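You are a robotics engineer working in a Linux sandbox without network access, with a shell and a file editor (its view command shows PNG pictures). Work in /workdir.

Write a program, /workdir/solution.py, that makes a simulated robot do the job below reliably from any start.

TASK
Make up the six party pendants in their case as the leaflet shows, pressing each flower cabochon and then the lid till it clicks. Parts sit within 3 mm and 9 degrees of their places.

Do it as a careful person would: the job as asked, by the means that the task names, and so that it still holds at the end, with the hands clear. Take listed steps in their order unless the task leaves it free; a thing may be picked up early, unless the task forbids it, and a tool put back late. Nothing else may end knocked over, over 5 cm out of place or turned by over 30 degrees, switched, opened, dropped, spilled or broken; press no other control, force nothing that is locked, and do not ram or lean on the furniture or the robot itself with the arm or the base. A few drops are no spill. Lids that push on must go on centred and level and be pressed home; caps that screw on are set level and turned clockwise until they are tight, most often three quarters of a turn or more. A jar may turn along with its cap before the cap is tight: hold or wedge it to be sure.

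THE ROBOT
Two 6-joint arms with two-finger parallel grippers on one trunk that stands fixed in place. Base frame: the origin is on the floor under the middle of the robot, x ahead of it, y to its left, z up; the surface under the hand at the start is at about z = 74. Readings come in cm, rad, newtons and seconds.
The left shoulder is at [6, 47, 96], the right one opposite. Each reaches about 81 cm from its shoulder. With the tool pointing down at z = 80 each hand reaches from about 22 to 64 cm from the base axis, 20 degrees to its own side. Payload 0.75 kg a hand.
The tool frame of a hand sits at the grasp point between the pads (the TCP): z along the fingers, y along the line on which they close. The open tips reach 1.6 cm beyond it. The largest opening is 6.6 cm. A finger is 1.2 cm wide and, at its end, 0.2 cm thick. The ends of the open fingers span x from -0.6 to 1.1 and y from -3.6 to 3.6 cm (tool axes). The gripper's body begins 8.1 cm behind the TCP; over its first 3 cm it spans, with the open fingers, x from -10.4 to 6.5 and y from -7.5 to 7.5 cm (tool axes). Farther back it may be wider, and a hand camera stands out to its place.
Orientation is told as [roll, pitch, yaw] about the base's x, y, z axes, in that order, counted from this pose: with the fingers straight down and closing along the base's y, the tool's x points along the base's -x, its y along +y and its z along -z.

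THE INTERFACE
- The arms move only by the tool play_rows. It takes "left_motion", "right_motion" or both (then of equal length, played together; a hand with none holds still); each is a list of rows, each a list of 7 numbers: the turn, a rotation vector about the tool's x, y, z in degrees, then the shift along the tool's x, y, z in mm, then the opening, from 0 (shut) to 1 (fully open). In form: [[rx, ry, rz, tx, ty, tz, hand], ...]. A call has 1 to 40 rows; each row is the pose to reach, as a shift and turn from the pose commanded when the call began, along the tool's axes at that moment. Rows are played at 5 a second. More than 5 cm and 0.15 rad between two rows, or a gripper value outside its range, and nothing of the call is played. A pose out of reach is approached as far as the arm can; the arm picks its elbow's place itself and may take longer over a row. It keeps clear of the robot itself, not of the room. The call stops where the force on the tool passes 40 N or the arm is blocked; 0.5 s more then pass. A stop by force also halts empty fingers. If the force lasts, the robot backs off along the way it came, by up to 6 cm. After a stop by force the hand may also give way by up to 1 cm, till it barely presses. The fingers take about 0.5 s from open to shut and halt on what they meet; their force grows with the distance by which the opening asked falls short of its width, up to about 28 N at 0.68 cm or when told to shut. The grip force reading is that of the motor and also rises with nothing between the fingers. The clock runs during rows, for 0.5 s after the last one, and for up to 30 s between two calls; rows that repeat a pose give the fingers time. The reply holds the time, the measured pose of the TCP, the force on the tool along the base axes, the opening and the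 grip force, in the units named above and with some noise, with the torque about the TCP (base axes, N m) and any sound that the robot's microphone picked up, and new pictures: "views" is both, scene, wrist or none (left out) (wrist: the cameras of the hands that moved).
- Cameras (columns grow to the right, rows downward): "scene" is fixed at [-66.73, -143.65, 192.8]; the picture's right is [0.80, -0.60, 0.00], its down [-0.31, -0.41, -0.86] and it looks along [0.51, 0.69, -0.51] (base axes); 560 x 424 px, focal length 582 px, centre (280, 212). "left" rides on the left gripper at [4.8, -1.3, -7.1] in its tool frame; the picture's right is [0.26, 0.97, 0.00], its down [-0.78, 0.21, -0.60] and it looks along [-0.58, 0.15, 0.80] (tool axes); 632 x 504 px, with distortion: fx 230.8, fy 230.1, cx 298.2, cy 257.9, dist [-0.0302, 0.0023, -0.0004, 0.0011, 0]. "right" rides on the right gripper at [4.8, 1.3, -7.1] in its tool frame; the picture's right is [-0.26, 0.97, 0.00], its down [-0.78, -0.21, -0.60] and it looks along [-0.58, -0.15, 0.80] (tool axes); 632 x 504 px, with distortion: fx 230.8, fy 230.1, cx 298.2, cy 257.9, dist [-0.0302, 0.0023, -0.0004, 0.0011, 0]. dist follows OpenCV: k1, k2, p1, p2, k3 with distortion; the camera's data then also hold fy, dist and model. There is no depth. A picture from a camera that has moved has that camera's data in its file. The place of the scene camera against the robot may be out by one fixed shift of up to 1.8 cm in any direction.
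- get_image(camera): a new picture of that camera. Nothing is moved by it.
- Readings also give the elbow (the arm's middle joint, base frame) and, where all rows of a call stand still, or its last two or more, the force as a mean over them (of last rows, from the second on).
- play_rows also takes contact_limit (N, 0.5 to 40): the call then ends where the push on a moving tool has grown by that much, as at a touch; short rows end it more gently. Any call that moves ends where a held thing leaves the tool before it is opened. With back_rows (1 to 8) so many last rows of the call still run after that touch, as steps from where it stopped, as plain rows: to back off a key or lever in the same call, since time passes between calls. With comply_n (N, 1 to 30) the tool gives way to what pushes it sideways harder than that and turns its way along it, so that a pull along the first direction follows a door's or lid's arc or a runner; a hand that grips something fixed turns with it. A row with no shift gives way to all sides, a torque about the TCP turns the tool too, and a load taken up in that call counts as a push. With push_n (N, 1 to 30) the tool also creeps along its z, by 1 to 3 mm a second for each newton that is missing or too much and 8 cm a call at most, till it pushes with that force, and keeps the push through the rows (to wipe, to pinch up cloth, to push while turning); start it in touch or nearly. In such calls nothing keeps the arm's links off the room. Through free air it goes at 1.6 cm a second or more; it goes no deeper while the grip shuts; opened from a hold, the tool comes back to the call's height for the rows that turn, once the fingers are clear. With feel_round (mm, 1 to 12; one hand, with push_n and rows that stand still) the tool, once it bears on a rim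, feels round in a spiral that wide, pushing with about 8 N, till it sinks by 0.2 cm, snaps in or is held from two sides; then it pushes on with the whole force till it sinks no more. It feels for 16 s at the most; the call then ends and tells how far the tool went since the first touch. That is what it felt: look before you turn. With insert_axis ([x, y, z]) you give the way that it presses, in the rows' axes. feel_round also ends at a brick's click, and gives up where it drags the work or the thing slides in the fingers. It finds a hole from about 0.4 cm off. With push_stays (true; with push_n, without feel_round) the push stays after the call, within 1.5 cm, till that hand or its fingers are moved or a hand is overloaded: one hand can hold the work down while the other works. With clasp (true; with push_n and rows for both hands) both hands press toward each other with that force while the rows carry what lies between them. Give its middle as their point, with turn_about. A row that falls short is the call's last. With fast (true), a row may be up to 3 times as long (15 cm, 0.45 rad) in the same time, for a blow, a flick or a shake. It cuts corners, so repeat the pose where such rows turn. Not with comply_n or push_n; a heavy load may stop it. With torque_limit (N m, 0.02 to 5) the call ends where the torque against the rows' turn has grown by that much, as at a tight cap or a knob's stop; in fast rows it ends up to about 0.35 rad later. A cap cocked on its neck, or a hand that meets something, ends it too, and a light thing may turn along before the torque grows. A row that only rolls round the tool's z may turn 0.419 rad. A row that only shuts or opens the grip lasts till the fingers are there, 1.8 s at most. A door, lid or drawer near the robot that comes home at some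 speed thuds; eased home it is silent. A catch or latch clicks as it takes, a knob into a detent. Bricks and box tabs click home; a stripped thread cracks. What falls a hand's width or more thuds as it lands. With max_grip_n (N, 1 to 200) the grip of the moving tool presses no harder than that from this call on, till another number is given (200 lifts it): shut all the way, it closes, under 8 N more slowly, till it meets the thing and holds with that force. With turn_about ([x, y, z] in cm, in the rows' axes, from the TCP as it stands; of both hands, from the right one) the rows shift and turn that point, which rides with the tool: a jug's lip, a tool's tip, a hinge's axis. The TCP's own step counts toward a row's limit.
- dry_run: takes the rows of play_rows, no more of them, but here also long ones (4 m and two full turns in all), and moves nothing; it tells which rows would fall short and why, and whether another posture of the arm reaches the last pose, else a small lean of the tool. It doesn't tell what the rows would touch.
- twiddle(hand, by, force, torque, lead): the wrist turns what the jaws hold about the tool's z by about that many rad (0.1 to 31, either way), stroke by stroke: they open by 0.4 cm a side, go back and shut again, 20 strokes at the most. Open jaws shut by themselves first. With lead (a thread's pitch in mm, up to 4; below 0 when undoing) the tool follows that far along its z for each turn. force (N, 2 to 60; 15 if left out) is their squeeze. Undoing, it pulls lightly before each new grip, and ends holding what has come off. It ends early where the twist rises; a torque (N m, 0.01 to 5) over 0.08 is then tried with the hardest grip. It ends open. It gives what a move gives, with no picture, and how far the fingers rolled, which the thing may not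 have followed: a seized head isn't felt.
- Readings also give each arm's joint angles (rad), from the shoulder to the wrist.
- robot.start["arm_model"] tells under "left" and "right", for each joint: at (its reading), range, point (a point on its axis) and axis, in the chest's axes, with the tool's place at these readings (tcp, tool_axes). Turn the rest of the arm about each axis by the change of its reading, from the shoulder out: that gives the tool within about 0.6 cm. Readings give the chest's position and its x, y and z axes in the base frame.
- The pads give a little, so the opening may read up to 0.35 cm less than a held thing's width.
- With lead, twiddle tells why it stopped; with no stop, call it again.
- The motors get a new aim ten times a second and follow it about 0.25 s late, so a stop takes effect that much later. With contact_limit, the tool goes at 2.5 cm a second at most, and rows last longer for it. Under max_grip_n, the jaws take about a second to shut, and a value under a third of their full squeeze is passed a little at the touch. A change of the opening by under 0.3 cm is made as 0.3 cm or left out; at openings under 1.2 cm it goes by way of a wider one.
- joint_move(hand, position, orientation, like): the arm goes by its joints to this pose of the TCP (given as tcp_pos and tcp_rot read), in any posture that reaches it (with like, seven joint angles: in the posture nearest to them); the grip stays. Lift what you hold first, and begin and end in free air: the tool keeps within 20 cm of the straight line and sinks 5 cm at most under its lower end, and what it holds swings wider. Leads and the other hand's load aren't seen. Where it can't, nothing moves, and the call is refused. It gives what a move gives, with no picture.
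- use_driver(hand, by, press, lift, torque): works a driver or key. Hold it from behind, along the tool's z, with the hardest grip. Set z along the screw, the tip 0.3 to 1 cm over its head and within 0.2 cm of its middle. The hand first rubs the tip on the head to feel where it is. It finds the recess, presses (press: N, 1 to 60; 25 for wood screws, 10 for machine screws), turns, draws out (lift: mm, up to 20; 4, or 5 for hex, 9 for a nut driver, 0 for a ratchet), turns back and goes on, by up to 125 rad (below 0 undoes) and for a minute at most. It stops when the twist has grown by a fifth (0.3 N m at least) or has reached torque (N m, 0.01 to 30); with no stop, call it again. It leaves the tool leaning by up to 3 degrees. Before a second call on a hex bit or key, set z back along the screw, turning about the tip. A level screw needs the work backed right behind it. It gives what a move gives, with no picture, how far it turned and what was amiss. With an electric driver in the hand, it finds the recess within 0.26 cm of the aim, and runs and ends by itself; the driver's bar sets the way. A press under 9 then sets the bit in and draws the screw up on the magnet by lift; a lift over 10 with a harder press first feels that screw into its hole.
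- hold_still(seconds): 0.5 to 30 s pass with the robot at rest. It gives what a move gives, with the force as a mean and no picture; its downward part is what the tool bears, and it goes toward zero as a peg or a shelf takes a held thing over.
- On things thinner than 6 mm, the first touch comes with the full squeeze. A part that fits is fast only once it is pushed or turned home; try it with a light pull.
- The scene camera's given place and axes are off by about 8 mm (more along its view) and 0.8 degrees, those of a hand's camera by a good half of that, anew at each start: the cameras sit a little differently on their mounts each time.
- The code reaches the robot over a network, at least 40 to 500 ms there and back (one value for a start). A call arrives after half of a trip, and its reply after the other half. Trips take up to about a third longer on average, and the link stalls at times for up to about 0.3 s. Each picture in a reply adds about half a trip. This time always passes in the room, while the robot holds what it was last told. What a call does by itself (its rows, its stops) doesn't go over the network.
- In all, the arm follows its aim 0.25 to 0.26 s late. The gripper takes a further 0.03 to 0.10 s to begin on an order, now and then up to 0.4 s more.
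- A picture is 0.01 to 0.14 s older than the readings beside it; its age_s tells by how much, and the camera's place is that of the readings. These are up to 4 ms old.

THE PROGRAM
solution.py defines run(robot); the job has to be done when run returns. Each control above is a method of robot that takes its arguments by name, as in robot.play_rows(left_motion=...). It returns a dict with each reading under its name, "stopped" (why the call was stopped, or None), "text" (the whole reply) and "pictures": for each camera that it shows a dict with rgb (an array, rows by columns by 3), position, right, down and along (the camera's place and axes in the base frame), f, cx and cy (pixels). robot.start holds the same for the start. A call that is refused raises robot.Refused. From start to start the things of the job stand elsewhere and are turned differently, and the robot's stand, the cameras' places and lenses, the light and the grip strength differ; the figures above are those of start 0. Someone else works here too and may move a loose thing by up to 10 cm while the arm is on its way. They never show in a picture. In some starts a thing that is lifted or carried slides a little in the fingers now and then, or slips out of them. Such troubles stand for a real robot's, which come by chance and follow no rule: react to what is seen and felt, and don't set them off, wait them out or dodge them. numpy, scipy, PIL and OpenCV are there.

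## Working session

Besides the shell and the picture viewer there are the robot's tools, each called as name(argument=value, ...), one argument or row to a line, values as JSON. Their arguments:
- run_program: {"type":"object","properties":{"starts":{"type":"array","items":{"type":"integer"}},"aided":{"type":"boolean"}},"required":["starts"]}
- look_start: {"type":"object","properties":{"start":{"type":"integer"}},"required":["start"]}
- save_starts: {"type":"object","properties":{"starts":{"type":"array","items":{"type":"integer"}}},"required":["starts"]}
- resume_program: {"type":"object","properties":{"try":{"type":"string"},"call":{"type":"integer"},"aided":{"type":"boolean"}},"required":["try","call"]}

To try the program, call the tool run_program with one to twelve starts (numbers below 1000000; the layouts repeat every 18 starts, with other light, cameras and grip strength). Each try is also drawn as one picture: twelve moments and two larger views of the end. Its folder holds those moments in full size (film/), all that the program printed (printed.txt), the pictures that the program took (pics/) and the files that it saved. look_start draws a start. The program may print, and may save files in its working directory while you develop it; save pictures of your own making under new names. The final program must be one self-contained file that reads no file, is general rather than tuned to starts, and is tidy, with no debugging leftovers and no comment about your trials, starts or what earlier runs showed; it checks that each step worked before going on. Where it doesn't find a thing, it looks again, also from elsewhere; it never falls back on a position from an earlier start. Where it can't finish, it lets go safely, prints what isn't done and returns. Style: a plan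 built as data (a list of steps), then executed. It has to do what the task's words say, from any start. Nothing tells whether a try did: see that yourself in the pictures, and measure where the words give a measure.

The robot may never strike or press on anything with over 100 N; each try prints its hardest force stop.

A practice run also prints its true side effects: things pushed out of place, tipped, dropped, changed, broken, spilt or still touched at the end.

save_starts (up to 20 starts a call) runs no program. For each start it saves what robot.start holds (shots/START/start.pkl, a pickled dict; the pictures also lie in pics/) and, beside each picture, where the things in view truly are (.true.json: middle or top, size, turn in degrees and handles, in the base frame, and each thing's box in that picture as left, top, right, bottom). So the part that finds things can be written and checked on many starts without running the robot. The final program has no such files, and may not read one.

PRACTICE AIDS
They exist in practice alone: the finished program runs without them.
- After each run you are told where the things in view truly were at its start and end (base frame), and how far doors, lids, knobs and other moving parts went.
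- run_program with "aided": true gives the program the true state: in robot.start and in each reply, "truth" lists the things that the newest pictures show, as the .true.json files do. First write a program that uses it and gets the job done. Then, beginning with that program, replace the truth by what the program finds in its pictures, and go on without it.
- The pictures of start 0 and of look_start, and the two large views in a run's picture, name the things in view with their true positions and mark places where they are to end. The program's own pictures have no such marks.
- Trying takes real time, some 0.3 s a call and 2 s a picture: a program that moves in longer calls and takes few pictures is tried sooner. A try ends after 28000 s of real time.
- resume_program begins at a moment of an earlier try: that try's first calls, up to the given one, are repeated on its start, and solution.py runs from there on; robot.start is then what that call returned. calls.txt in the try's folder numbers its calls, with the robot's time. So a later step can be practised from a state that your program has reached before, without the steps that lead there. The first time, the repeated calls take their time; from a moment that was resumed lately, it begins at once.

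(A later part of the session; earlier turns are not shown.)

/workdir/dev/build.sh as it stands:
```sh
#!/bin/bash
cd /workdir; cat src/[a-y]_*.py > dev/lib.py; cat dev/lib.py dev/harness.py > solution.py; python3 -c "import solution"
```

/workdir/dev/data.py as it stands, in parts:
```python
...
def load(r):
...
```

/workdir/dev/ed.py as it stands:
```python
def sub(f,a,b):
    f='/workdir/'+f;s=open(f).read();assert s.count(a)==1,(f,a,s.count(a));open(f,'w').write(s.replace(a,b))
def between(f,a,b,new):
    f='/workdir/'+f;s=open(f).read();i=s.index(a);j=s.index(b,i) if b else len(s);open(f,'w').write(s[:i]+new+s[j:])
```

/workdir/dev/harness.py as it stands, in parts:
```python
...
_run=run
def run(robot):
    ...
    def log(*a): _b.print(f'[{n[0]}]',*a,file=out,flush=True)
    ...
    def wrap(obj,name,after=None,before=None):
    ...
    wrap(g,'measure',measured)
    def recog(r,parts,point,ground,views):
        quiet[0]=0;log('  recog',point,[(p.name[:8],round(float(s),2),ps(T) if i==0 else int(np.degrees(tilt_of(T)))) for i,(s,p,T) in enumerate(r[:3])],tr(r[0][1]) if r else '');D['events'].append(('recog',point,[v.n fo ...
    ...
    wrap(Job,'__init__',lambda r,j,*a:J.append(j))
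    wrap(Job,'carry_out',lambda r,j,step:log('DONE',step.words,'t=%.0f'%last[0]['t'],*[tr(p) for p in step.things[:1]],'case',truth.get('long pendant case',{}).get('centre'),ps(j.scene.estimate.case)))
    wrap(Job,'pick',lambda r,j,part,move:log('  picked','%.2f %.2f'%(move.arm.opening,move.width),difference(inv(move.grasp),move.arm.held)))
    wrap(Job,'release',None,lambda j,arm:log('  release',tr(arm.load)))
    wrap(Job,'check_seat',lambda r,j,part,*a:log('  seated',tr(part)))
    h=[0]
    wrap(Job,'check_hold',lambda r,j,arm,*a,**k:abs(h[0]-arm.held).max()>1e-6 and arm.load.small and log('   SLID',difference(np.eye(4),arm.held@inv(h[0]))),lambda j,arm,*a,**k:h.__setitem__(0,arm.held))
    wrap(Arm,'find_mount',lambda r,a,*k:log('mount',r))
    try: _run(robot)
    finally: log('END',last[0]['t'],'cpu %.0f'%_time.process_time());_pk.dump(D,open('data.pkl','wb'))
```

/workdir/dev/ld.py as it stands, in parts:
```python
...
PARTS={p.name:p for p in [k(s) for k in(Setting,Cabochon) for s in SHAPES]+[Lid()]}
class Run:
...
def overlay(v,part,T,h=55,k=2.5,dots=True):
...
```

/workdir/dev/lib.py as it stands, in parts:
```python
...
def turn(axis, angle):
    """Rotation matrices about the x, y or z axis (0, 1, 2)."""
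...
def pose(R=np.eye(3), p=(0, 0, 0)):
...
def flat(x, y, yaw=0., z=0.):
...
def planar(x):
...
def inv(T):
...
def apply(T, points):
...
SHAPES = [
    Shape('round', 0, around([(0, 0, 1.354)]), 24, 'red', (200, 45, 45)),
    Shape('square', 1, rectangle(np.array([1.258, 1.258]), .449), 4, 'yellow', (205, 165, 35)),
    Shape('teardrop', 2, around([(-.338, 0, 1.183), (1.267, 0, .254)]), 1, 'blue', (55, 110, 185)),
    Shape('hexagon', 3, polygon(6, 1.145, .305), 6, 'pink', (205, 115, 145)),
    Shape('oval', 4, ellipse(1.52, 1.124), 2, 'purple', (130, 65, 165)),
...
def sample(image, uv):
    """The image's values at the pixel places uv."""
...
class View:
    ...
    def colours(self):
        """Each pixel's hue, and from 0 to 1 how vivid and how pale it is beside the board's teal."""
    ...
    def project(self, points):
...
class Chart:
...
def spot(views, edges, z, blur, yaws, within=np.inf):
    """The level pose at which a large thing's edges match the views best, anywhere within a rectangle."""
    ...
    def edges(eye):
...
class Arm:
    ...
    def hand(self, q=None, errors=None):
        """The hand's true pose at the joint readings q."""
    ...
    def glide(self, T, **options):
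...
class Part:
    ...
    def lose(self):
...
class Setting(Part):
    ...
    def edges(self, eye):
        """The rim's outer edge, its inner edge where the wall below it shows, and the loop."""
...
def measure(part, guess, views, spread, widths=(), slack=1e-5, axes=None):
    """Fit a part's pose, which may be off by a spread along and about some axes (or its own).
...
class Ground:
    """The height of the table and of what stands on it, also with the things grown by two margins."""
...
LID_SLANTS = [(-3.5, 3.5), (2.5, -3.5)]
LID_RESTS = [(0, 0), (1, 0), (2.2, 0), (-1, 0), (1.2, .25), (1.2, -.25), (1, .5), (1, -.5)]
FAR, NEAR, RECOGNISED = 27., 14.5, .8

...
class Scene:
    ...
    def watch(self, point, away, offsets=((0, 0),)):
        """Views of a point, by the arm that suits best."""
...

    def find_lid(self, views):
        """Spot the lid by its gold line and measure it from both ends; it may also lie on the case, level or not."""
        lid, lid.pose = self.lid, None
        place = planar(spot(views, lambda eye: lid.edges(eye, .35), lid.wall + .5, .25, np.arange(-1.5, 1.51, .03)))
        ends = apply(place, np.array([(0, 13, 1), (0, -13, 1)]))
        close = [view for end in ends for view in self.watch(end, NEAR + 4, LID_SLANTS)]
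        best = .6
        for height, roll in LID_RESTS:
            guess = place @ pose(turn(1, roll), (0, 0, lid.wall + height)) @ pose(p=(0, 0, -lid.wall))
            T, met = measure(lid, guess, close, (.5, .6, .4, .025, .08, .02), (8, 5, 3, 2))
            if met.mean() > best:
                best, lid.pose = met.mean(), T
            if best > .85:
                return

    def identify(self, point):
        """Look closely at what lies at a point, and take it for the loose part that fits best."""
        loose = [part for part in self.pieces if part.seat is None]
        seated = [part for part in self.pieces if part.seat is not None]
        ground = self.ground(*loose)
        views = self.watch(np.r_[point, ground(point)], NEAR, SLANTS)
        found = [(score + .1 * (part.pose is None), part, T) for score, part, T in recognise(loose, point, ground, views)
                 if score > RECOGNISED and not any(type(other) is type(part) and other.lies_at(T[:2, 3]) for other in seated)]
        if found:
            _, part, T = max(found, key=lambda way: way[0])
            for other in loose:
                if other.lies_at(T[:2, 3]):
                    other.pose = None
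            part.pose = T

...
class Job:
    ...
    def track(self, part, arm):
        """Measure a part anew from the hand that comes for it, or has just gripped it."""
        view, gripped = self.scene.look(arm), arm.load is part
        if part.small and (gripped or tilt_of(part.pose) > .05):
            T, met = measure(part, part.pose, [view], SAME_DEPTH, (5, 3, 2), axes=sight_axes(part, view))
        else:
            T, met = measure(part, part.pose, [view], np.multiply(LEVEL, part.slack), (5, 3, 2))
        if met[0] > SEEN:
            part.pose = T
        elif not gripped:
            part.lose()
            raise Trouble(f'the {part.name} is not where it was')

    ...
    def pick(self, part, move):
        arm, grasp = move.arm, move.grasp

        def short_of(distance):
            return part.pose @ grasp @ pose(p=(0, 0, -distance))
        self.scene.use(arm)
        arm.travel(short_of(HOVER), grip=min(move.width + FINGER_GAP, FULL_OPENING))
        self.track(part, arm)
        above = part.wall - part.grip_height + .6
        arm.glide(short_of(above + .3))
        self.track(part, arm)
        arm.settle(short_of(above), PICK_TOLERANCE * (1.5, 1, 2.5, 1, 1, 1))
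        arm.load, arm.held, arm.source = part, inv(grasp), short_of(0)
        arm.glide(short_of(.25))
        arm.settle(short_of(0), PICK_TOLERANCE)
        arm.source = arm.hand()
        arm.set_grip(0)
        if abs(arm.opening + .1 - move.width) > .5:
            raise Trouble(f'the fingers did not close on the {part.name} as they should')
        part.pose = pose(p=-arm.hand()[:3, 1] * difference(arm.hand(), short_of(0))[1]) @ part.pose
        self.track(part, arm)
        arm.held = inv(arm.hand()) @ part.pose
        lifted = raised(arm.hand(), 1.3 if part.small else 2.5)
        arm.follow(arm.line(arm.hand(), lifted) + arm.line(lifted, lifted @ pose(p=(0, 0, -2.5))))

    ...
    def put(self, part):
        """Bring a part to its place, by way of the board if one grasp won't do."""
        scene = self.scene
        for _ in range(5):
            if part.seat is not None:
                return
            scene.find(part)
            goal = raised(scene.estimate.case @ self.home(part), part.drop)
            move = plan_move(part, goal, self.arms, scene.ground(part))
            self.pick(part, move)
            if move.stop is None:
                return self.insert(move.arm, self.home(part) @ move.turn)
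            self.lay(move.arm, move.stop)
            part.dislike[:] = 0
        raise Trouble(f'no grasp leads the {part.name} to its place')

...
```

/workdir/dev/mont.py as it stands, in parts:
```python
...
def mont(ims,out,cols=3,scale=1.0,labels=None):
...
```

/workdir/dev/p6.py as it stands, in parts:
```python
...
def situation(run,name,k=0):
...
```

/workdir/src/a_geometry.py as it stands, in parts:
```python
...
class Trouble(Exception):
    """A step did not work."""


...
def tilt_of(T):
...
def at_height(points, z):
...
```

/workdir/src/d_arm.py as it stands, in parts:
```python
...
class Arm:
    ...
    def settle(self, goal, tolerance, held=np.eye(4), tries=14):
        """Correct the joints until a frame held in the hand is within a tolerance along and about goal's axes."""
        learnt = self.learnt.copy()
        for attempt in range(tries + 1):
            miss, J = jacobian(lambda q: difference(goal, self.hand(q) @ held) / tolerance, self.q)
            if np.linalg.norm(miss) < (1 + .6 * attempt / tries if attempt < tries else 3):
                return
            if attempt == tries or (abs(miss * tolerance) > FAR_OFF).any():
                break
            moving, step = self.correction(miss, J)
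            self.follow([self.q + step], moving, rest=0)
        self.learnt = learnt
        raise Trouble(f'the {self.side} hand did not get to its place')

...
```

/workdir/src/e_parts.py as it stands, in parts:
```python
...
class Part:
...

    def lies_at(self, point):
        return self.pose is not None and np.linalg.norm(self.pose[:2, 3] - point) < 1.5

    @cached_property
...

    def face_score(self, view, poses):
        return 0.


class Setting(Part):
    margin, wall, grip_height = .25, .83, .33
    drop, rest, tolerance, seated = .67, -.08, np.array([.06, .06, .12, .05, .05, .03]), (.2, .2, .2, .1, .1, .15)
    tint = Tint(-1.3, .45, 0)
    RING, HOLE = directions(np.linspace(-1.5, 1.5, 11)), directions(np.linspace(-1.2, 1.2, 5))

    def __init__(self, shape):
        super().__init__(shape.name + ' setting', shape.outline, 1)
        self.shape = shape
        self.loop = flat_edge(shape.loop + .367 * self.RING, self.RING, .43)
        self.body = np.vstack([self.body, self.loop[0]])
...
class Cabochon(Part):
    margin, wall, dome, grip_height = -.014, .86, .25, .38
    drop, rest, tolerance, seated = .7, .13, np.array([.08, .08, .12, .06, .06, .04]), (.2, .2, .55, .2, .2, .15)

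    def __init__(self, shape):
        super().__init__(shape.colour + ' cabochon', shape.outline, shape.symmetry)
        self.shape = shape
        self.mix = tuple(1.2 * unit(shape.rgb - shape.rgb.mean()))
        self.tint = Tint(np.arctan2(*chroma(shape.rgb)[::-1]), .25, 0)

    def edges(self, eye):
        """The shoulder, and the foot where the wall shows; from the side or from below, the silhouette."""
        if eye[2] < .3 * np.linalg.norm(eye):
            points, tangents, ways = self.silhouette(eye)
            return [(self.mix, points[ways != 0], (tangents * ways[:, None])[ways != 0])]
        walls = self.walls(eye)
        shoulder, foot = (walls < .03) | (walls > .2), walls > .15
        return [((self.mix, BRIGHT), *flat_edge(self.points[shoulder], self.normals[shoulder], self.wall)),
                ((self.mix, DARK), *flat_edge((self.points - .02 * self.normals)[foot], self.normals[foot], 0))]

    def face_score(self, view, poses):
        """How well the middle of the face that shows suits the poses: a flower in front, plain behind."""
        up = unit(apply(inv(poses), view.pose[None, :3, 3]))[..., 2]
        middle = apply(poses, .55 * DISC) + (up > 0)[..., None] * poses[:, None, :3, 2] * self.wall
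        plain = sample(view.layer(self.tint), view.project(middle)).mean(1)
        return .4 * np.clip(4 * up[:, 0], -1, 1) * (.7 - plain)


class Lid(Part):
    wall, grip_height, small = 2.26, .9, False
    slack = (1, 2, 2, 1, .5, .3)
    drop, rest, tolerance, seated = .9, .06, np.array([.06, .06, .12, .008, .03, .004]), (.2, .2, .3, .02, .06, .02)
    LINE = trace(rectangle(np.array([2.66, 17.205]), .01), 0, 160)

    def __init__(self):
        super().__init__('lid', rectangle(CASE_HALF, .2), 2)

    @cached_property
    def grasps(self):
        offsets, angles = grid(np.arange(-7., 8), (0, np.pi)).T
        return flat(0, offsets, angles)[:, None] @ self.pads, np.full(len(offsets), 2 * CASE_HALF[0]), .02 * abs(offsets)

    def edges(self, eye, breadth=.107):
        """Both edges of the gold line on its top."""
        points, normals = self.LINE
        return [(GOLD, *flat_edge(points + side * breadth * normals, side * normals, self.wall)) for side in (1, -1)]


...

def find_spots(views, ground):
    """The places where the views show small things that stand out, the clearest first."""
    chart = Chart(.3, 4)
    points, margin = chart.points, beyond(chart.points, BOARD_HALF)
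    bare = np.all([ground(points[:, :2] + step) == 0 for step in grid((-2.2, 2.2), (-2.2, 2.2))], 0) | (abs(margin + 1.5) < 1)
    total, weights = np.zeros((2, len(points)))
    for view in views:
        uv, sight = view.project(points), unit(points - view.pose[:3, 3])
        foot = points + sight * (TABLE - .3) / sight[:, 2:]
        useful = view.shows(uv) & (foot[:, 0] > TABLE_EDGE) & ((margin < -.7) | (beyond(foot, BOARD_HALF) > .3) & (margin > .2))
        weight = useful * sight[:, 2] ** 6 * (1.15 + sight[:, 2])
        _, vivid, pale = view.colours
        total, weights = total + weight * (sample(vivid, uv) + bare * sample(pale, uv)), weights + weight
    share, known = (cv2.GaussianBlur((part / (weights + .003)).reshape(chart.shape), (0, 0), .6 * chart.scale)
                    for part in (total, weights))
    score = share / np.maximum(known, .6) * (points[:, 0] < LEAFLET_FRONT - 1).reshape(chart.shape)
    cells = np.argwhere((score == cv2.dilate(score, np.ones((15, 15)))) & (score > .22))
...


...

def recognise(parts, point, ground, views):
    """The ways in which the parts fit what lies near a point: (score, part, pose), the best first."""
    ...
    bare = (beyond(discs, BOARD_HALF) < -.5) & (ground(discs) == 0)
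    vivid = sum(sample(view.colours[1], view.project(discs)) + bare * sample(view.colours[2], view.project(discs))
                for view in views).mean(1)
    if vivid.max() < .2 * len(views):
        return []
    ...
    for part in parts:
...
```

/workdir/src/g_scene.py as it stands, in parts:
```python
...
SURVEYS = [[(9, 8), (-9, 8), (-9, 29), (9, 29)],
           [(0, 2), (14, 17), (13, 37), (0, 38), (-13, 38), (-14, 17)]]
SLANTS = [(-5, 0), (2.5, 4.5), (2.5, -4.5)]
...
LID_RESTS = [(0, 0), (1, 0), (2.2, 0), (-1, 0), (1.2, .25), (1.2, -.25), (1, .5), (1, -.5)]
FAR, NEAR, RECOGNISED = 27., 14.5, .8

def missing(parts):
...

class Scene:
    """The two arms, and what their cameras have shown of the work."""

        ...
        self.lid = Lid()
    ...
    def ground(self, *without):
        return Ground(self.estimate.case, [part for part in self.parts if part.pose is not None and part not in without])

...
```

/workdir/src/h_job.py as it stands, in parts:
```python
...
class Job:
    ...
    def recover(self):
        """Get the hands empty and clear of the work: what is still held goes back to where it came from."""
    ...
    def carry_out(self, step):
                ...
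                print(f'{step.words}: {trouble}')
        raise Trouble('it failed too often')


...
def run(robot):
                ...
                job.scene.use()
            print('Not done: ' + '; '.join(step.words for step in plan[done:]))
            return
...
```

```bash
cd /workdir/dev; python3 - <<'E'
from ed import *
between('src/g_scene.py','    def find_lid(','    def identify(','''    def find_lid(self, views):
        """Spot the lid by its gold line and measure it from both ends; it may also lie on the case, level or not."""
        lid = self.lid
        for top in (lid.wall, lid.wall + 1.5):
            place = planar(spot(views, lambda eye: lid.edges(eye, .35), top, .25, np.arange(-1.5, 1.51, .03)))
            ends = apply(place, np.array([(0, 13, 1), (0, -13, 1)]))
            close = [view for end in ends for view in self.watch(end, NEAR + 4, LID_SLANTS)]
            guesses = [place @ pose(turn(1, roll), (0, 0, lid.wall + height)) @ flat(0, 0, z=-lid.wall)
                       for height, roll in LID_RESTS]
            T, met = max((measure(lid, guess, close, LID_SEARCH, (8, 5, 3, 2)) for guess in guesses),
                         key=lambda found: found[1].mean())
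            if met.mean() > .77:
                lid.pose = T
                return
            views = close

''')
sub('src/g_scene.py','FAR, NEAR, RECOGNISED','LID_SEARCH = (.5, .6, .4, .025, .08, .02)\nFAR, NEAR, RECOGNISED')
sub('src/g_scene.py','''            views = close

''','''
''')
sub('src/h_job.py','''        arm.load, arm.held, arm.source = part, inv(grasp), short_of(0)
''','')
sub('src/h_job.py','''        arm.source = arm.hand()
''','''        arm.load, arm.held, arm.source = part, inv(arm.hand()) @ part.pose, arm.hand()
''')
sub('src/h_job.py','''        elif not gripped:
            part.lose()
''','''        elif not gripped:
''')
sub('src/h_job.py','''            self.pick(part, move)
''','''            try:
                self.pick(part, move)
            except Trouble:
                part.lose()
                raise
''')
sub('dev/harness.py','''    try: _run(robot)''','''    faults=dict(FAULTS)
    def fault(j,arm):
        if arm.load.name in faults and arm.hand()[2,3]>1.6:
            d=faults.pop(arm.load.name);log('  FAULT',d);arm.glide(pose(p=d)@arm.hand())
    wrap(Job,'release',None,fault)
    try: _run(robot)''')
sub('dev/build.sh','cat dev/lib.py dev/harness.py > solution.py;','(cat dev/lib.py dev/harness.py; echo "FAULTS={$1}") > solution.py;')
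E
cd ..; dev/build.sh "'round setting':(.5,.3,.3),'teardrop setting':(1,2.3,3),'oval setting':(-2.8,0,3),'red cabochon':(.35,-.3,.3),'blue cabochon':(0,1.6,3),'pink cabochon':(-2.6,1,4),'green cabochon':(2.5,0,4),'lid':(-1.5,1,2)"
```

```text
(no output)
```

run_program(
  starts=[3,6],
  aided=true,
)

```text
start 3: the program ran to its end; ended at 7323 s after 3958 calls; force stops 0; side effects: none; picture: runs/021_start3/film.png
truly, at the start (base frame, cm): round pendant setting middle [59.2, 14.9, 75.2], turned 71.0 degrees; square pendant setting middle [37.1, 38.1, 75.5], turned -4.0 degrees; teardrop pendant setting middle [59.1, 28.4, 75.2], turned 117.0 degrees; hexagon pendant setting middle [29.4, 22.2, 75.5], turned -74.0 degrees; oval pendant setting middle [28.5, 15.8, 75.5], turned 105.0 degrees; triangle pendant setting middle [49.4, 29.8, 75.5], turned -148.0 degrees; red flower cabochon middle [37.7, -34.8, 74.6], turned 70.0 degrees; yellow flower cabochon middle [51.5, -29.5, 75.7], turned -180.0 degrees; blue flower cabochon middle [57.0, -7.2, 75.7], turned 60.0 degrees; pink flower cabochon middle [56.8, -14.6, 75.7], turned -78.0 degrees; purple flower cabochon middle [49.4, -20.2, 75.7], turned 112.0 degrees; green flower cabochon middle [55.3, 7.4, 75.7], turned -10.0 degrees; clear pendant case lid middle [36.0, 4.0, 76.2], turned -90.0 degrees; teal project board middle [43.5, 4.0, 74.5], turned -90.0 degrees; long pendant case middle [47.0, 4.0, 75.8], turned -90.0 degrees
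truly, at the end (base frame, cm): teardrop pendant setting middle [48.0, 9.2, 76.8], turned -90.0 degrees; hexagon pendant setting middle [29.4, 22.2, 75.5], turned -74.0 degrees; oval pendant setting middle [28.5, 15.8, 75.5], turned 105.0 degrees; triangle pendant setting middle [49.4, 29.8, 75.5], turned -148.0 degrees; red flower cabochon middle [37.7, -34.8, 74.6], turned 70.0 degrees; yellow flower cabochon middle [51.5, -29.5, 75.7], turned -180.0 degrees; blue flower cabochon middle [57.1, -7.2, 75.7], turned 60.0 degrees; pink flower cabochon middle [56.8, -14.6, 75.7], turned -78.0 degrees; purple flower cabochon middle [49.4, -20.2, 75.7], turned 112.0 degrees; clear pendant case lid middle [36.0, 4.0, 76.2], turned -90.0 degrees
Not done: lay the teardrop setting in its recess; lay the he

start 6: the program ran to its end; ended at 7176 s after 3807 calls; force stops 0; side effects: none; picture: runs/021_start6/film.png
truly, at the start (base frame, cm): round pendant setting middle [29.1, 19.4, 75.5], turned -133.0 degrees; square pendant setting middle [56.9, 10.4, 75.5], turned 41.0 degrees; teardrop pendant setting middle [29.0, -3.5, 75.5], turned 173.0 degrees; hexagon pendant setting middle [48.6, 31.7, 75.5], turned -35.0 degrees; oval pendant setting middle [31.8, 30.3, 75.5], turned 62.0 degrees; triangle pendant setting middle [56.2, 19.0, 75.5], turned 123.0 degrees; red flower cabochon middle [47.4, -20.1, 75.7], turned -80.0 degrees; yellow flower cabochon middle [41.4, -30.8, 75.3], turned 47.0 degrees; blue flower cabochon middle [58.1, -6.4, 75.7], turned 105.0 degrees; pink flower cabochon middle [27.8, -10.2, 75.2], turned -175.0 degrees; purple flower cabochon middle [46.4, -29.6, 75.7], turned 123.0 degrees; green flower cabochon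 middle [52.9, -4.9, 75.7], turned -90.0 degrees; clear pendant case lid middle [36.0, 4.0, 76.2], turned -90.0 degrees; teal project board middle [43.5, 4.0, 74.5], turned -90.0 degrees; long pendant case middle [47.0, 4.0, 75.8], turned -90.0 degrees
truly, at the end (base frame, cm): round pendant setting middle [46.8, 18.1, 76.3], turned -93.0 degrees; square pendant setting middle [46.9, 12.5, 76.3], turned -90.0 degrees; teardrop pendant setting middle [46.9, 6.9, 76.3], turned -90.0 degrees; hexagon pendant setting middle [46.9, 1.3, 76.3], turned -90.0 degrees; oval pendant setting middle [47.0, -4.3, 76.3], turned -89.0 degrees; triangle pendant setting middle [47.0, -10.0, 76.3], turned -90.0 degrees; red flower cabochon middle [46.5, 18.1, 76.8], turned 128.0 degrees; yellow flower cabochon middle [46.6, 12.5, 76.8], turned 180.0 degrees; blue flower cabochon middle [47.1, 10.7, 77.2], turned 47.0 degrees; pink flower cabochon middle [27.5, -10.2, 75.1], turned -180.0 degrees; purple flower cabochon middle [46.4, -29.6, 75.7], turned 123.0 degrees; green flower cabochon middle [52.9, -4.9, 75.7], turned -90.0 degrees; clear pendant case lid middle [36.0, 4.0, 76.2], turned -90.0 degrees
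Not done: put the blue cabochon on; press the blue cabochon
```

```bash
cd /workdir; for s in 3 6; do echo == $s; grep -E "PRINT|FAULT|plan |!!|recog.*\[\(|recog.*\[\]" runs/021_start$s/out.txt | awk '/FAULT/{f=1} f' | grep -vE "snap|click" | cut -c1-190 | sed 's/np\.//g; s/array//g' | uniq -f1 | head -$([ $s = 3 ] && echo 26 || echo 48); done
```

```text
== 3
[276]   FAULT (1, 2.3, 3)
[284] PRINT lay the teardrop setting in its recess: the teardrop setting did not drop into its place
[345]   recog [-10.   16.5] [('yellow c', 0.75, '(-8.85 15.92 2.22 y-90 t0)'), ('yellow c', 0.52, 5), ('yellow c', 0.45, 3)] ([51.5, -29.5, 75.7], -180.0, 0)
[351]   recog [-5.5 17.5] [('yellow c', 0.65, '(-6.04 15.81 2.20 y90 t0)'), ('yellow c', 0.48, 0), ('yellow c', 0.45, 50)] ([51.5, -29.5, 75.7], -180.0, 0)
[377]   recog [  8.   -33.25] [('yellow c', 1.86, '(8.00 -33.55 0.02 y-180 t0)'), ('yellow c', 1.77, 0), ('yellow c', 1.76, 0)] ([51.5, -29.5, 75.7], -180.0, 0)
[383]   recog [  6.   -24.25] [('purple c', 1.69, '(5.90 -24.24 0.01 y22 t0)'), ('yellow c', 0.3, 57)] ([49.4, -20.2, 75.7], 112.0, 0)
[389]   recog [ 13.5 -18.5] [('pink cab', 2.03, '(13.31 -18.68 0.03 y132 t0)'), ('pink cab', 1.9, 0), ('pink cab', 1.9, 0)] ([56.8, -14.6, 75.7], -78.0, 0)
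[395]   recog [ 13.75 -11.25] [('blue cab', 1.86, '(13.55 -11.28 0.02 y149 t0)'), ('blue cab', 1.79, 1), ('blue cab', 1.79, 1)] ([57.1, -7.2, 75.7], 60.0, 0)
[404]   recog [11.75  3.  ] [('green ca', 1.78, '(11.71 3.05 -0.04 y80 t0)'), ('green ca', 0.7, 81), ('pink cab', 0.31, 58)] ([55.3, 7.4, 75.7], -10.0, 0)
[410]   recog [3.5  8.25] [] 
[416]   recog [ 3.75 14.  ] [('yellow c', 0.71, '(3.42 14.16 1.58 y-51 t0)'), ('oval set', 0.43, 18), ('yellow c', 0.43, 9)] ([51.5, -29.5, 75.7], -180.0, 0)
[422]   recog [-4.75 17.75] [('yellow c', 0.74, '(-6.22 16.08 2.18 y-180 t0)'), ('yellow c', 0.09, 20), ('yellow c', 0.08, 27)] ([51.5, -29.5, 75.7], -180.0, 0)
[428]   recog [-9.75 17.5 ] [('yellow c', 0.74, '(-8.77 15.87 2.20 y-90 t0)'), ('yellow c', 0.11, 6), ('yellow c', -0.01, 18)] ([51.5, -29.5, 75.7], -180.0, 0)
[434]   recog [-14.25  18.25] [('hexagon ', 1.55, '(-14.37 18.12 -0.02 y17 t1)'), ('hexagon ', 1.45, 0), ('hexagon ', 1.45, 0)] ([29.4, 22.2, 75.5], -74.0, 0)
[440]   recog [-14.25  12.  ] [('oval set', 1.48, '(-14.68 11.91 -0.01 y-164 t0)'), ('oval set', 1.39, 0), ('oval set', 1.39, 0)] ([28.5, 15.8, 75.5], 105.0, 0)
[446]   recog [ 5.5 26.5] [('triangle', 1.66, '(5.59 26.33 -0.01 y-58 t0)'), ('teardrop', 0.92, 0), ('yellow c', 0.67, 0)] ([49.4, 29.8, 75.5], -148.0, 0)
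[454]   recog [ -5.25 -38.  ] [('red cabo', 1.96, '(-5.86 -38.84 -1.09 y18 t0)'), ('pink cab', 1.0, 0), ('red cabo', 0.52, 85)] ([37.7, -34.8, 74.6], 70.0, 0)
[490]   recog [  6.   -24.25] [('purple c', 1.7, '(5.91 -24.26 -0.01 y-158 t0)'), ('purple c', 0.56, 88), ('yellow c', 0.31, 70)] ([49.4, -20.2, 75.7], 112.0, 0)
[496]   recog [  8.   -33.25] [('yellow c', 1.9, '(8.00 -33.55 0.01 y0 t0)'), ('yellow c', 1.81, 1), ('yellow c', 1.81, 1)] ([51.5, -29.5, 75.7], -180.0, 0)
[502]   recog [ -5.25 -38.5 ] [('red cabo', 2.01, '(-5.87 -38.83 -1.07 y26 t0)'), ('pink cab', 0.97, 0), ('red cabo', 0.42, 95)] ([37.7, -34.8, 74.6], 70.0, 0)
[508]   recog [ 13.5  -18.75] [('pink cab', 2.04, '(13.31 -18.67 0.04 y71 t0)'), ('pink cab', 1.95, 0), ('pink cab', 1.95, 0)] ([56.8, -14.6, 75.7], -78.0, 0)
[514]   recog [ 13.75 -11.25] [('blue cab', 1.86, '(13.54 -11.28 0.02 y149 t0)'), ('blue cab', 1.79, 1), ('blue cab', 1.08, 18)] ([57.1, -7.2, 75.7], 60.0, 0)
[523]   recog [11.75  3.  ] [('green ca', 1.78, '(11.70 3.07 -0.03 y80 t0)'), ('green ca', 0.76, 80), ('pink cab', 0.32, 74)] ([55.3, 7.4, 75.7], -10.0, 0)
[529]   recog [3.25 9.  ] [('yellow c', 0.81, '(3.11 8.46 1.27 y0 t0)')] ([51.5, -29.5, 75.7], -180.0, 0)
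[535]   recog [ 3.25 14.25] [('yellow c', 0.6, '(3.50 14.25 1.55 y45 t0)'), ('oval set', 0.45, 20), ('yellow c', 0.43, 19)] ([51.5, -29.5, 75.7], -180.0, 0)
[541]   recog [-5.75 17.5 ] [('yellow c', 0.78, '(-5.74 15.96 2.19 y90 t0)'), ('yellow c', 0.15, 23), ('yellow c', -0.03, 38)] ([51.5, -29.5, 75.7], -180.0, 0)
== 6
[183]   FAULT (0.5, 0.3, 0.3)
[191]   plan square setting (13.59 6.14 -0.01 y130 t0) left 90 0.2 h0.41 direct ([56.9, 10.4, 75.5], 41.0, 0)
[224]   plan teardrop setting (-14.42 -7.22 -0.05 y-97 t0) left -90 0.1 h0.37 direct ([29.0, -3.5, 75.5], 173.0, 0)
[245]   FAULT (1, 2.3, 3)
[253] PRINT lay the teardrop setting in its recess: the teardrop setting did not drop into its place
[286]   recog [4.   5.25] [('teardrop', 1.49, '(4.21 5.01 1.36 y0 t0)'), ('teardrop', 1.43, 0), ('teardrop', 1.43, 0)] ([48.0, 9.1, 76.8], -89.0, 0)
[286]   plan teardrop setting (4.21 5.01 1.36 y0 t0) left 60 -0.1 h0.45 direct ([48.0, 9.1, 76.8], -89.0, 0)
[315]   plan hexagon setting (4.90 27.44 -0.04 y55 t0) left -90 0.3 h0.45 direct ([48.6, 31.7, 75.5], -35.0, 0)
[350]   plan oval setting (-11.40 26.24 -0.02 y152 t0) left -90 0.0 h0.33 stop (-13.28 -3.00 0.33 y0 t180) ([31.8, 30.3, 75.5], 62.0, 0)
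[370]   plan oval setting (-13.18 -3.18 0.00 y0 t0) right -90 0.1 h0.37 direct ([30.5, 0.8, 75.5], -90.0, 0)
[406] PRINT lay the oval setting in its recess: the right hand did not get to its place
[425]   recog [-13.75  -3.75] [('oval set', 1.71, '(-13.41 -3.87 -0.03 y3 t0)'), ('oval set', 1.57, 0), ('oval set', 1.57, 0)] ([30.4, 0.2, 75.5], -87.0, 0)
[425]   plan oval setting (-13.41 -3.87 -0.03 y3 t0) right 90 -0.2 h0.41 direct ([30.4, 0.2, 75.5], -87.0, 0)
[455]   FAULT (-2.8, 0, 3)
[464] PRINT lay the oval setting in its recess: the oval setting did not drop into its place
[474]   recog [ 0.  -8.5] [('oval set', 1.54, '(0.42 -8.59 0.93 y-3 t36)'), ('oval set', 1.47, 35), ('yellow c', 0.54, 28)] ([43.9, -4.5, 76.6], -92.0, 36)
[474]   plan oval setting (0.42 -8.59 0.93 y-3 t36) right -60 -0.2 h0.41 stop (-13.35 -29.95 0.41 y135 t169) ([43.9, -4.5, 76.6], -92.0, 36)
[495]   plan oval setting (-13.53 -29.84 0.00 y-73 t0) right -90 0.2 h0.41 direct ([30.0, -26.1, 75.5], -162.0, 0)
[517]   plan triangle setting (13.19 15.27 -0.01 y-147 t0) left 60 0.1 h0.37 stop (-13.36 -3.00 0.37 y-0 t174) ([56.2, 19.0, 75.5], 123.0, 0)
[541]   plan triangle setting (-13.23 -2.64 0.00 y30 t0) right -120 0.0 h0.33 direct ([30.8, 1.7, 75.5], -60.0, 0)
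[586]   plan red cabochon (3.90 -24.14 0.01 y140 t0) right 0 0.0 h0.38 stop (-13.28 -3.00 0.38 y0 t180) ([47.4, -20.1, 75.7], -80.0, 0)
[606]   plan red cabochon (-13.31 -2.90 0.00 y-90 t0) left 180 0.0 h0.38 direct ([30.2, 1.0, 75.7], 49.0, 0)
[628]   FAULT (0.35, -0.3, 0.3)
[649]   plan yellow cabochon (-2.12 -34.52 -0.36 y-129 t32) right 90 -0.1 h0.42 stop (-13.27 -3.00 0.42 y-0 t174) ([41.4, -31.2, 75.1], 51.0, 25)
[666]   plan yellow cabochon (-13.12 -3.30 0.00 y-2 t0) left -90 0.0 h0.38 direct ([30.4, 0.8, 75.7], -179.0, 0)
[712]   plan blue cabochon (14.61 -10.50 0.03 y-165 t0) right 90 0.5 h0.58 stop (-13.56 -9.00 0.58 y-0 t151) ([58.1, -6.4, 75.7], 105.0, 0)
[733]   plan blue cabochon (-12.90 -8.97 0.00 y3 t0) left 60 -0.2 h0.46 direct ([30.7, -5.0, 75.7], -89.0, 0)
[761]   FAULT (0, 1.6, 3)
[770] PRINT put the blue cabochon on: the blue cabochon did not drop into its place
[780]   recog [2.   3.25] [] 
[789]   recog [ 4.   -9.75] [] 
[795]   recog [-10.75 -18.75] [] 
[872]   recog [  3.   -33.25] [('purple c', 1.81, '(2.91 -33.66 -0.02 y33 t0)'), ('purple c', 1.73, 0), ('purple c', 1.73, 0)] ([46.4, -29.6, 75.7], 123.0, 0)
[878]   recog [  2.25 -13.75] [] 
[884]   recog [ 3.25 -8.25] [] 
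[890]   recog [ 3.25 -2.25] [] 
[896]   recog [ 9.25 -9.  ] [('green ca', 1.83, '(9.10 -8.95 -0.03 y-0 t0)'), ('pink cab', 0.56, 79), ('green ca', 0.53, 72)] ([52.9, -4.9, 75.7], -90.0, 0)
[905]   recog [3. 3.] [] 
[912]   recog [-15.5  -14.25] [('pink cab', 1.94, '(-15.69 -14.29 -0.53 y89 t32)'), ('pink cab', 1.93, 31), ('pink cab', 0.78, 0)] ([27.5, -10.2, 75.1], -180.0, 33)
[948]   recog [-15.5  -14.25] [('pink cab', 1.81, '(-15.68 -14.31 -0.49 y-90 t32)'), ('pink cab', 1.81, 31), ('pink cab', 0.71, 0)] ([27.5, -10.2, 75.1], -180.0, 33)
[954]   recog [  3.25 -13.75] [] 
[960]   recog [ 4.   -8.25] [] 
[966]   recog [ 9.25 -9.  ] [('green ca', 1.87, '(9.09 -8.96 -0.02 y-0 t0)'), ('green ca', 0.76, 81), ('pink cab', 0.28, 71)] ([52.9, -4.9, 75.7], -90.0, 0)
[972]   recog [ 3.5  -2.25] [] 
[978]   recog [  3.   -33.25] [('purple c', 1.8, '(2.90 -33.66 -0.02 y32 t0)'), ('purple c', 1.72, 0), ('purple c', 1.72, 0)] ([46.4, -29.6, 75.7], 123.0, 0)
[978] PRINT put the blue cabochon on: not found: blue cabochon
[991]   recog [2.75 3.  ] [] 
[997]   recog [-11.25   4.75] [] 
```

```bash
cd /workdir; awk '/^\[370\]/{f=1} /^\[410\]/{f=0} f' runs/021_start6/out.txt | cut -c1-220 | head -24; grep -h "settle" runs/021_*/out.txt | awk '$4>7' | cut -c1-200; grep -E "^\[(27[6-9]|28[0-9]|29[0-9]|3[01][0-9])\]" runs/021_start3/out.txt | cut -c1-200 | head; grep -h -A6 FAULT runs/021_start6/out.txt | grep -E "FAULT|seated|release" | cut -c1-100
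```

```text
[370]   plan oval setting (-13.18 -3.18 0.00 y0 t0) right -90 0.1 h0.37 direct ([30.5, 0.8, 75.5], -90.0, 0)
[377]    m oval set [-0.09 -0.01 -0.03 -0.   -0.   -0.  ] [0.99]
[379]    m oval set [-0.   -0.02 -0.02 -0.   -0.   -0.  ] [0.92]
[381]    settle True 2 [-0.02  0.09 -0.12 -0.01 -0.    0.  ]
[385]    settle True 3 [-0.03  0.03  0.1   0.    0.   -0.  ]
[387]    m oval set [-0.02  0.    0.01  0.   -0.    0.  ] [0.89]
[388]   picked 2.64 2.75 [ 0.05  0.01  0.2   0.   -0.    0.01]
[390]    still oval set  [0.89]
[392]    still oval set  [0.89]
[406]    settle False 14 [ 0.09  0.11  0.3   0.01 -0.    0.  ] [ 0.84  1.02  0.82 -0.09  1.24 -2.33] [-0.   -0.05  0.   -0.   -0.01  0.  ] [18.7, 21.7, -5.0]
[406] PRINT lay the oval setting in its recess: the right hand did not get to its place
[413]    settle True 3 [-0.04  0.03  0.01 -0.01  0.02 -0.  ]
[418]   spots [[4, 15], [-14, -4], [-16, -14], [3, 9], [-4, -14], [-10, 18], [-10, 15], [-10, 8], [-4, 18], [-4, 16], [-4, 12], [-4, 8]]
[425]   recog [-13.75  -3.75] [('oval set', 1.71, '(-13.41 -3.87 -0.03 y3 t0)'), ('oval set', 1.57, 0), ('oval set', 1.57, 0)] ([30.4, 0.2, 75.5], -87.0, 0)
[425]   plan oval setting (-13.41 -3.87 -0.03 y3 t0) right 90 -0.2 h0.41 direct ([30.4, 0.2, 75.5], -87.0, 0)
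[427]    m oval set [ 0.06  0.01 -0.02  0.    0.   -0.01] [1.]
[429]    m oval set [ 0.01  0.   -0.01  0.    0.    0.  ] [1.]
[430]    settle True 1 [ 0.06 -0.08  0.08  0.01  0.    0.01]
[432]    settle True 1 [-0.03  0.04 -0.06 -0.01 -0.   -0.01]
[434]    m oval set [ 0.02 -0.02  0.02 -0.01 -0.    0.01] [0.86]
[435]   picked 2.61 2.75 [-0.02 -0.02 -0.04 -0.01  0.    0.  ]
[437]    still oval set  [0.95]
[439]    still oval set  [0.97]
[445]    settle True 6 [-0.01 -0.04  0.05  0.    0.01  0.  ]
[193]    settle True 8 [-0.02 -0.01 -0.15 -0.    0.   -0.  ] [-0.61  0.74  1.4  -0.04  1.02  1.99] [-0.   -0.01 -0.01  0.   -0.   -0.01] [-2.6, 1.2, 4.1]
[225]    settle True 8 [-0.02 -0.04  0.09 -0.    0.    0.  ] [-0.7   0.82  1.22 -0.03  1.09  2.43] [ 0.   -0.01 -0.01  0.    0.01 -0.  ] [-5.3, 3.5, 2.8]
[275]    settle True 8 [ 0.03  0.07 -0.03  0.01  0.    0.  ] [-0.78  0.92  1.03 -0.01  1.12 -0.28] [-0.   -0.05 -0.01  0.    0.    0.  ] [3.9, -3.3, -6.6]
[169]    settle True 9 [ 0.03 -0.02  0.12  0.    0.01  0.  ] [-0.63  0.73  1.39  0.03  1.02 -1.41] [-0.   -0.05 -0.    0.   -0.01 -0.  ] [9.9, -7.9, -6.2]
[182]    settle True 12 [-0.    0.    0.13  0.    0.01  0.  ] [-0.63  0.73  1.39  0.03  1.01 -1.41] [-0.   -0.   -0.01  0.    0.   -0.01] [-4.1, 3.2, 3.6]
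[406]    settle False 14 [ 0.09  0.11  0.3   0.01 -0.    0.  ] [ 0.84  1.02  0.82 -0.09  1.24 -2.33] [-0.   -0.05  0.   -0.   -0.01  0.  ] [18.7, 21.7, -5.0]
[454]    settle True 8 [ 0.06 -0.    0.05  0.01  0.01  0.  ] [ 0.86  0.96  0.95 -0.16  1.09  0.86] [-0.   -0.01 -0.01 -0.    0.   -0.  ] [-1.3, -0.8, 2.1]
[572]    settle True 11 [ 0.07 -0.01 -0.09 -0.    0.01  0.  ] [ 0.75  0.89  1.08 -0.01  1.17 -1.93] [-0.   -0.01 -0.   -0.    0.01 -0.  ] [2.8, 2.9, 0.1]
[760]    settle True 8 [-0.07  0.   -0.07  0.01 -0.03  0.  ] [-0.84  0.82  1.24  0.16  0.87 -0.36] [-0.   -0.05 -0.01 -0.    0.01  0.  ] [4.1, -3.2, -7.4]
[276]    still teardrop  [0.97]
[276]   FAULT (1, 2.3, 3)
[277]   release ([48.0, 9.1, 80.1], -90.0, 1)
[284]    m teardrop [-0.03 -0.06 -0.56 -0.02  0.01 -0.02] [0.46 0.29 0.46]
[284] PRINT lay the teardrop setting in its recess: the teardrop setting did not drop into its place
[288]   spots [[3, 9], [3, 14], [6, 27], [-14, 18], [12, 3]]
[307]   spots [[3, 8], [6, 26], [14, -18], [-14, 18], [-14, 12], [6, -24], [8, -33], [12, 3], [14, -11], [3, 15], [-5, -38]]
[183]   FAULT (0.5, 0.3, 0.3)
[184]   release ([47.4, 18.3, 77.5], -90.0, 1)
[191]   seated ([46.9, 18.0, 76.3], -93.0, 0)
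[245]   FAULT (1, 2.3, 3)
[246]   release ([48.0, 9.1, 80.3], -90.0, 1)
[455]   FAULT (-2.8, 0, 3)
[456]   release ([44.3, -4.5, 80.2], -90.0, 1)
[628]   FAULT (0.35, -0.3, 0.3)
[629]   release ([47.0, 17.7, 77.8], 134.0, 2)
[636]   seated ([46.6, 18.0, 76.9], 128.0, 0)
[761]   FAULT (0, 1.6, 3)
[762]   release ([46.4, 8.6, 80.1], -90.0, 2)
```

```bash
cd /workdir/dev; python3 - <<'E'
from ed import *
sub('src/e_parts.py','''    def face_score(self, view, poses):
        return 0.
''','''    def face_score(self, view, poses):
        return 0.

    def paint(self, view, image):
        """Mark the pixels that the part takes up in a view."""
        cv2.fillConvexPoly(image, cv2.convexHull(view.project(apply(self.pose, self.body)).astype(np.int32)), 1)
''')
sub('src/e_parts.py','''    def edges(self, eye, breadth=.107):''','''    def paint(self, view, image):
        line = view.project(apply(self.pose, at_height(self.LINE[0], self.wall)))
        cv2.polylines(image, [line.astype(np.int32)], True, 1, 3)

    def edges(self, eye, breadth=.107):''')
sub('src/e_parts.py','''def find_spots(views, ground):
    """The places where the views show small things that stand out, the clearest first."""''','''def unexplained(view, known):
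    """How vivid and how pale each pixel is, leaving out what the known parts account for."""
    hue, vivid, pale = view.colours
    coloured, metal = np.zeros((2, *hue.shape), np.uint8)
    for part in known:
        part.paint(view, coloured if isinstance(part, Cabochon) else metal)
    coloured, metal = (cv2.dilate(image, np.ones((5, 5))) > 0 for image in (coloured, metal))
    golden = np.cos(hue - Setting.tint.hue) > .75
    return vivid * ~(coloured | metal & golden), pale * ~(coloured | metal)


def find_spots(views, ground, known):
    """The places where the views show small unknown things that stand out, the clearest first."""''')
sub('src/e_parts.py','''        _, vivid, pale = view.colours
        total,''','''        vivid, pale = unexplained(view, known)
        total,''')
sub('src/e_parts.py','def recognise(parts, point, ground, views):','def recognise(parts, point, ground, views, known):')
sub('src/e_parts.py','''    vivid = sum(sample(view.colours[1], view.project(discs)) + bare * sample(view.colours[2], view.project(discs))
                for view in views).mean(1)
''','''    vivid = sum(weight * sample(image, view.project(discs))
                for view in views for weight, image in zip((1, bare), unexplained(view, known))).mean(1)
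''')
sub('src/e_parts.py','''    def lies_at(self, point):
        return self.pose is not None and np.linalg.norm(self.pose[:2, 3] - point) < 1.5
''','''    def lies_at(self, point, within=1.):
        return self.pose is not None and np.linalg.norm(self.pose[:2, 3] - point) < within
''')
sub('src/e_parts.py','= .67, -.08, np.array([.06, .06, .12,','= .72, -.08, np.array([.06, .06, .18,')
sub('src/e_parts.py','= .7, .13, np.array([.08, .08, .12,','= .74, .13, np.array([.08, .08, .18,')
sub('src/e_parts.py','= .9, .06, np.array([.06, .06, .12,','= .94, .06, np.array([.06, .06, .18,')
sub('src/d_arm.py','(1 + .6 * attempt / tries if attempt < tries else 3)','1 + 2 * (attempt / tries) ** 3')
between('src/g_scene.py','    def identify(',None,'''    def identify(self, point, trusted):
        """Look closely at what lies at a point, and take it for the loose part that fits best."""
        loose = [part for part in self.pieces if part.seat is None]
        seated = [part for part in self.pieces if part.seat is not None]
        ground = self.ground(*loose)
        views = self.watch(np.r_[point, ground(point)], NEAR, SLANTS)
        for score, part, T in recognise(loose, point, ground, views, located(trusted)):
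            taken = any(type(other) is type(part) and other.lies_at(T[:2, 3]) for other in seated)
            if score > RECOGNISED + .3 * (part.pose is not None) and not taken:
                for other in loose:
                    if other.lies_at(T[:2, 3]):
                        other.lose()
                part.pose = T
                return

    def search(self, tour, wanted, trusted):
        """Look down on some places, then closely at all that is no trusted part, until the wanted parts are found."""
        views = [view for point in tour for view in self.watch(np.r_[point, 0], FAR)]
        if self.lid.pose is None:
            self.find_lid(views)
        here, spots = tour[-1], list(find_spots(views, self.ground(*self.pieces), located(trusted))[:20])
        while spots and any(part.small for part in missing(wanted)):
            spots.sort(key=lambda point: np.linalg.norm(point - here) + 9 * (point[1] * here[1] < 0))
            here = spots.pop(0)
            self.identify(here, trusted)

    def find(self, *wanted):
        """Look for the wanted parts that are missing: near where they last were, then all over, then once more."""
        for part in missing(wanted):
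            if part.last_place is not None:
                self.search([part.last_place], [part],
                            [other for other in self.parts if not other.lies_at(part.last_place)])
        finished = [stack[shape] for shape in SHAPES for stack in (self.settings, self.cabochons)
                    if self.cabochons[shape].seat is not None]
        for trusted in (self.parts, finished + [self.lid], []):
            for survey in SURVEYS:
                if missing(wanted):
                    self.search([np.array([x, y * sign]) for sign in (1, -1) for x, y in survey[::-sign]], wanted, trusted)
        if missing(wanted):
            raise DeadEnd('not found: ' + ', '.join(part.name for part in missing(wanted)))


''')
sub('src/g_scene.py','''class Scene:''','''def located(parts):
    return [part for part in parts if part.pose is not None]


class Scene:''')
sub('src/g_scene.py',"[part for part in self.parts if part.pose is not None and part not in without]","[part for part in located(self.parts) if part not in without]")
sub('src/g_scene.py','27., 14.5, .8','27., 14.5, 1.')
sub('src/a_geometry.py','''    """A step did not work."""
''','''    """A step did not work, and may be tried again."""


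class DeadEnd(Exception):
    """A step cannot be done."""
''')
sub('src/h_job.py',"raise Trouble('it failed too often')","raise DeadEnd('it failed too often')")
sub('src/h_job.py','''        except Trouble:
            with suppress(Trouble):
                job.recover()''','''        except DeadEnd as reason:
            with suppress(Trouble):
                job.recover()''')
sub('src/h_job.py',"print('Not done: ' + ","print(f'Not done ({reason}): ' + ")
sub('dev/harness.py','def recog(r,parts,point,ground,views):','def recog(r,parts,point,ground,views,known):')
E
cd ..; dev/build.sh; cd dev; cat > p8.py <<'E'
from p6 import *
import time
for run,name,lo,hi in (('021_start3','teardrop setting',284,289),('021_start6','blue cabochon',770,776)):
    R=Run(run);k=len([e for e in R.E if e[0]=='plan' and e[1]==name])-1
    R,est,arms,part,g=situation(run,name,k);part.pose=None
    known=located(PARTS.values());g=Ground(est.case,[PARTS['lid']])
    ns=[n for n in R.V if lo<n<=hi];sp=find_spots([R.view(n) for n in ns[:1]],g,known);print(ns,sp.tolist())
    t=[t for k,t in R.V[ns[0]]['truth'].items() if k.startswith(name.split()[0])][0];c=np.array(t['centre'])-R.V[ns[0]]['truth']['teal project board']['centre']-(0,0,.55);print('true',c,t['tilt'],t['yaw'])
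    loose=[p for p in PARTS.values() if p.small and p.seat is None];g=Ground(est.case,[p for p in known if p not in loose])
    for e in sorted([e for e in R.E if e[0]=='recog' and e[2][0]>lo],key=lambda e:np.linalg.norm(e[1]-c[:2]))[:2]:
        t0=time.time();r=recognise(loose,sp[np.linalg.norm(sp-c[:2],axis=1).argmin()],g,[R.view(n) for n in e[2]],known)
        print(e[1],[(p.name[:8],round(s,2),T[:3,3],int(np.degrees(tilt_of(T)))) for s,p,T in r[:3]],time.time()-t0)
E
python3 p8.py | sed 's/np\.//g; s/array//g; s/float64//g'
```

```text
[288] [[3.5, 5.5]]
true [4.5  5.2  1.75] 0 -90.0
[3.5  8.25] [('teardrop', (1.32), ([4.22, 5.14, 1.32]), 0), ('teardrop', (1.25), ([4.21, 5.16, 1.32]), 0), ('teardrop', (1.25), ([4.21, 5.16, 1.31]), 0)] 4.159497499465942
[3.5  8.25] [('teardrop', (1.31), ([4.22, 5.13, 1.35]), 0), ('teardrop', (1.26), ([4.21, 5.15, 1.32]), 0), ('teardrop', (1.26), ([4.21, 5.15, 1.32]), 0)] 4.034703731536865
[774, 776] [[3.75, 6.25]]
true [3.6  6.7  2.15] 143 47.0
[3. 3.] [('blue cab', (1.5), ([3.61, 6.77, 2.02]), 36), ('blue cab', (1.5), ([3.62, 6.77, 2.01]), 36), ('blue cab', (1.5), ([3.62, 6.77, 2.02]), 36)] 1.0570573806762695
[3. 3.] [('blue cab', (1.5), ([3.62, 6.75, 2.02]), 36), ('blue cab', (1.5), ([3.62, 6.75, 2.02]), 36), ('blue cab', (1.5), ([3.62, 6.75, 2.01]), 35)] 1.0857329368591309
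```

```bash
cd /workdir/dev; python3 - <<'E'
from ld import *
R=Run('021_start6');ims=[]
e=[e for e in R.E if e[0]=='recog' and abs(e[1]-(3,3)).max()<.1][0]
ims+=[overlay(R.view(n),PARTS['blue cabochon'],flat(3.6,6.7,0,2),45,2.4,False) for n in e[2]]
e=[e for e in R.E if e[0]=='recog' and np.linalg.norm(e[1]-(14.6,-10.5))<1][0]
ims+=[overlay(R.view(n),PARTS['blue cabochon'],flat(14.6,-10.5,0,0),45,2.4,False) for n in e[2]][:2]
for p in ((13.6,6.1),(4.9,27.4)):
    e=[e for e in R.E if e[0]=='recog' and np.linalg.norm(e[1]-p)<1][0]
    ims+=[overlay(R.view(n),PARTS['blue cabochon'],flat(*p,0,0),45,2.4,False) for n in e[2]]
mont(ims[:10],'/tmp/o.png',5,1,list(range(10)))
E
```

```text
(no output)
```

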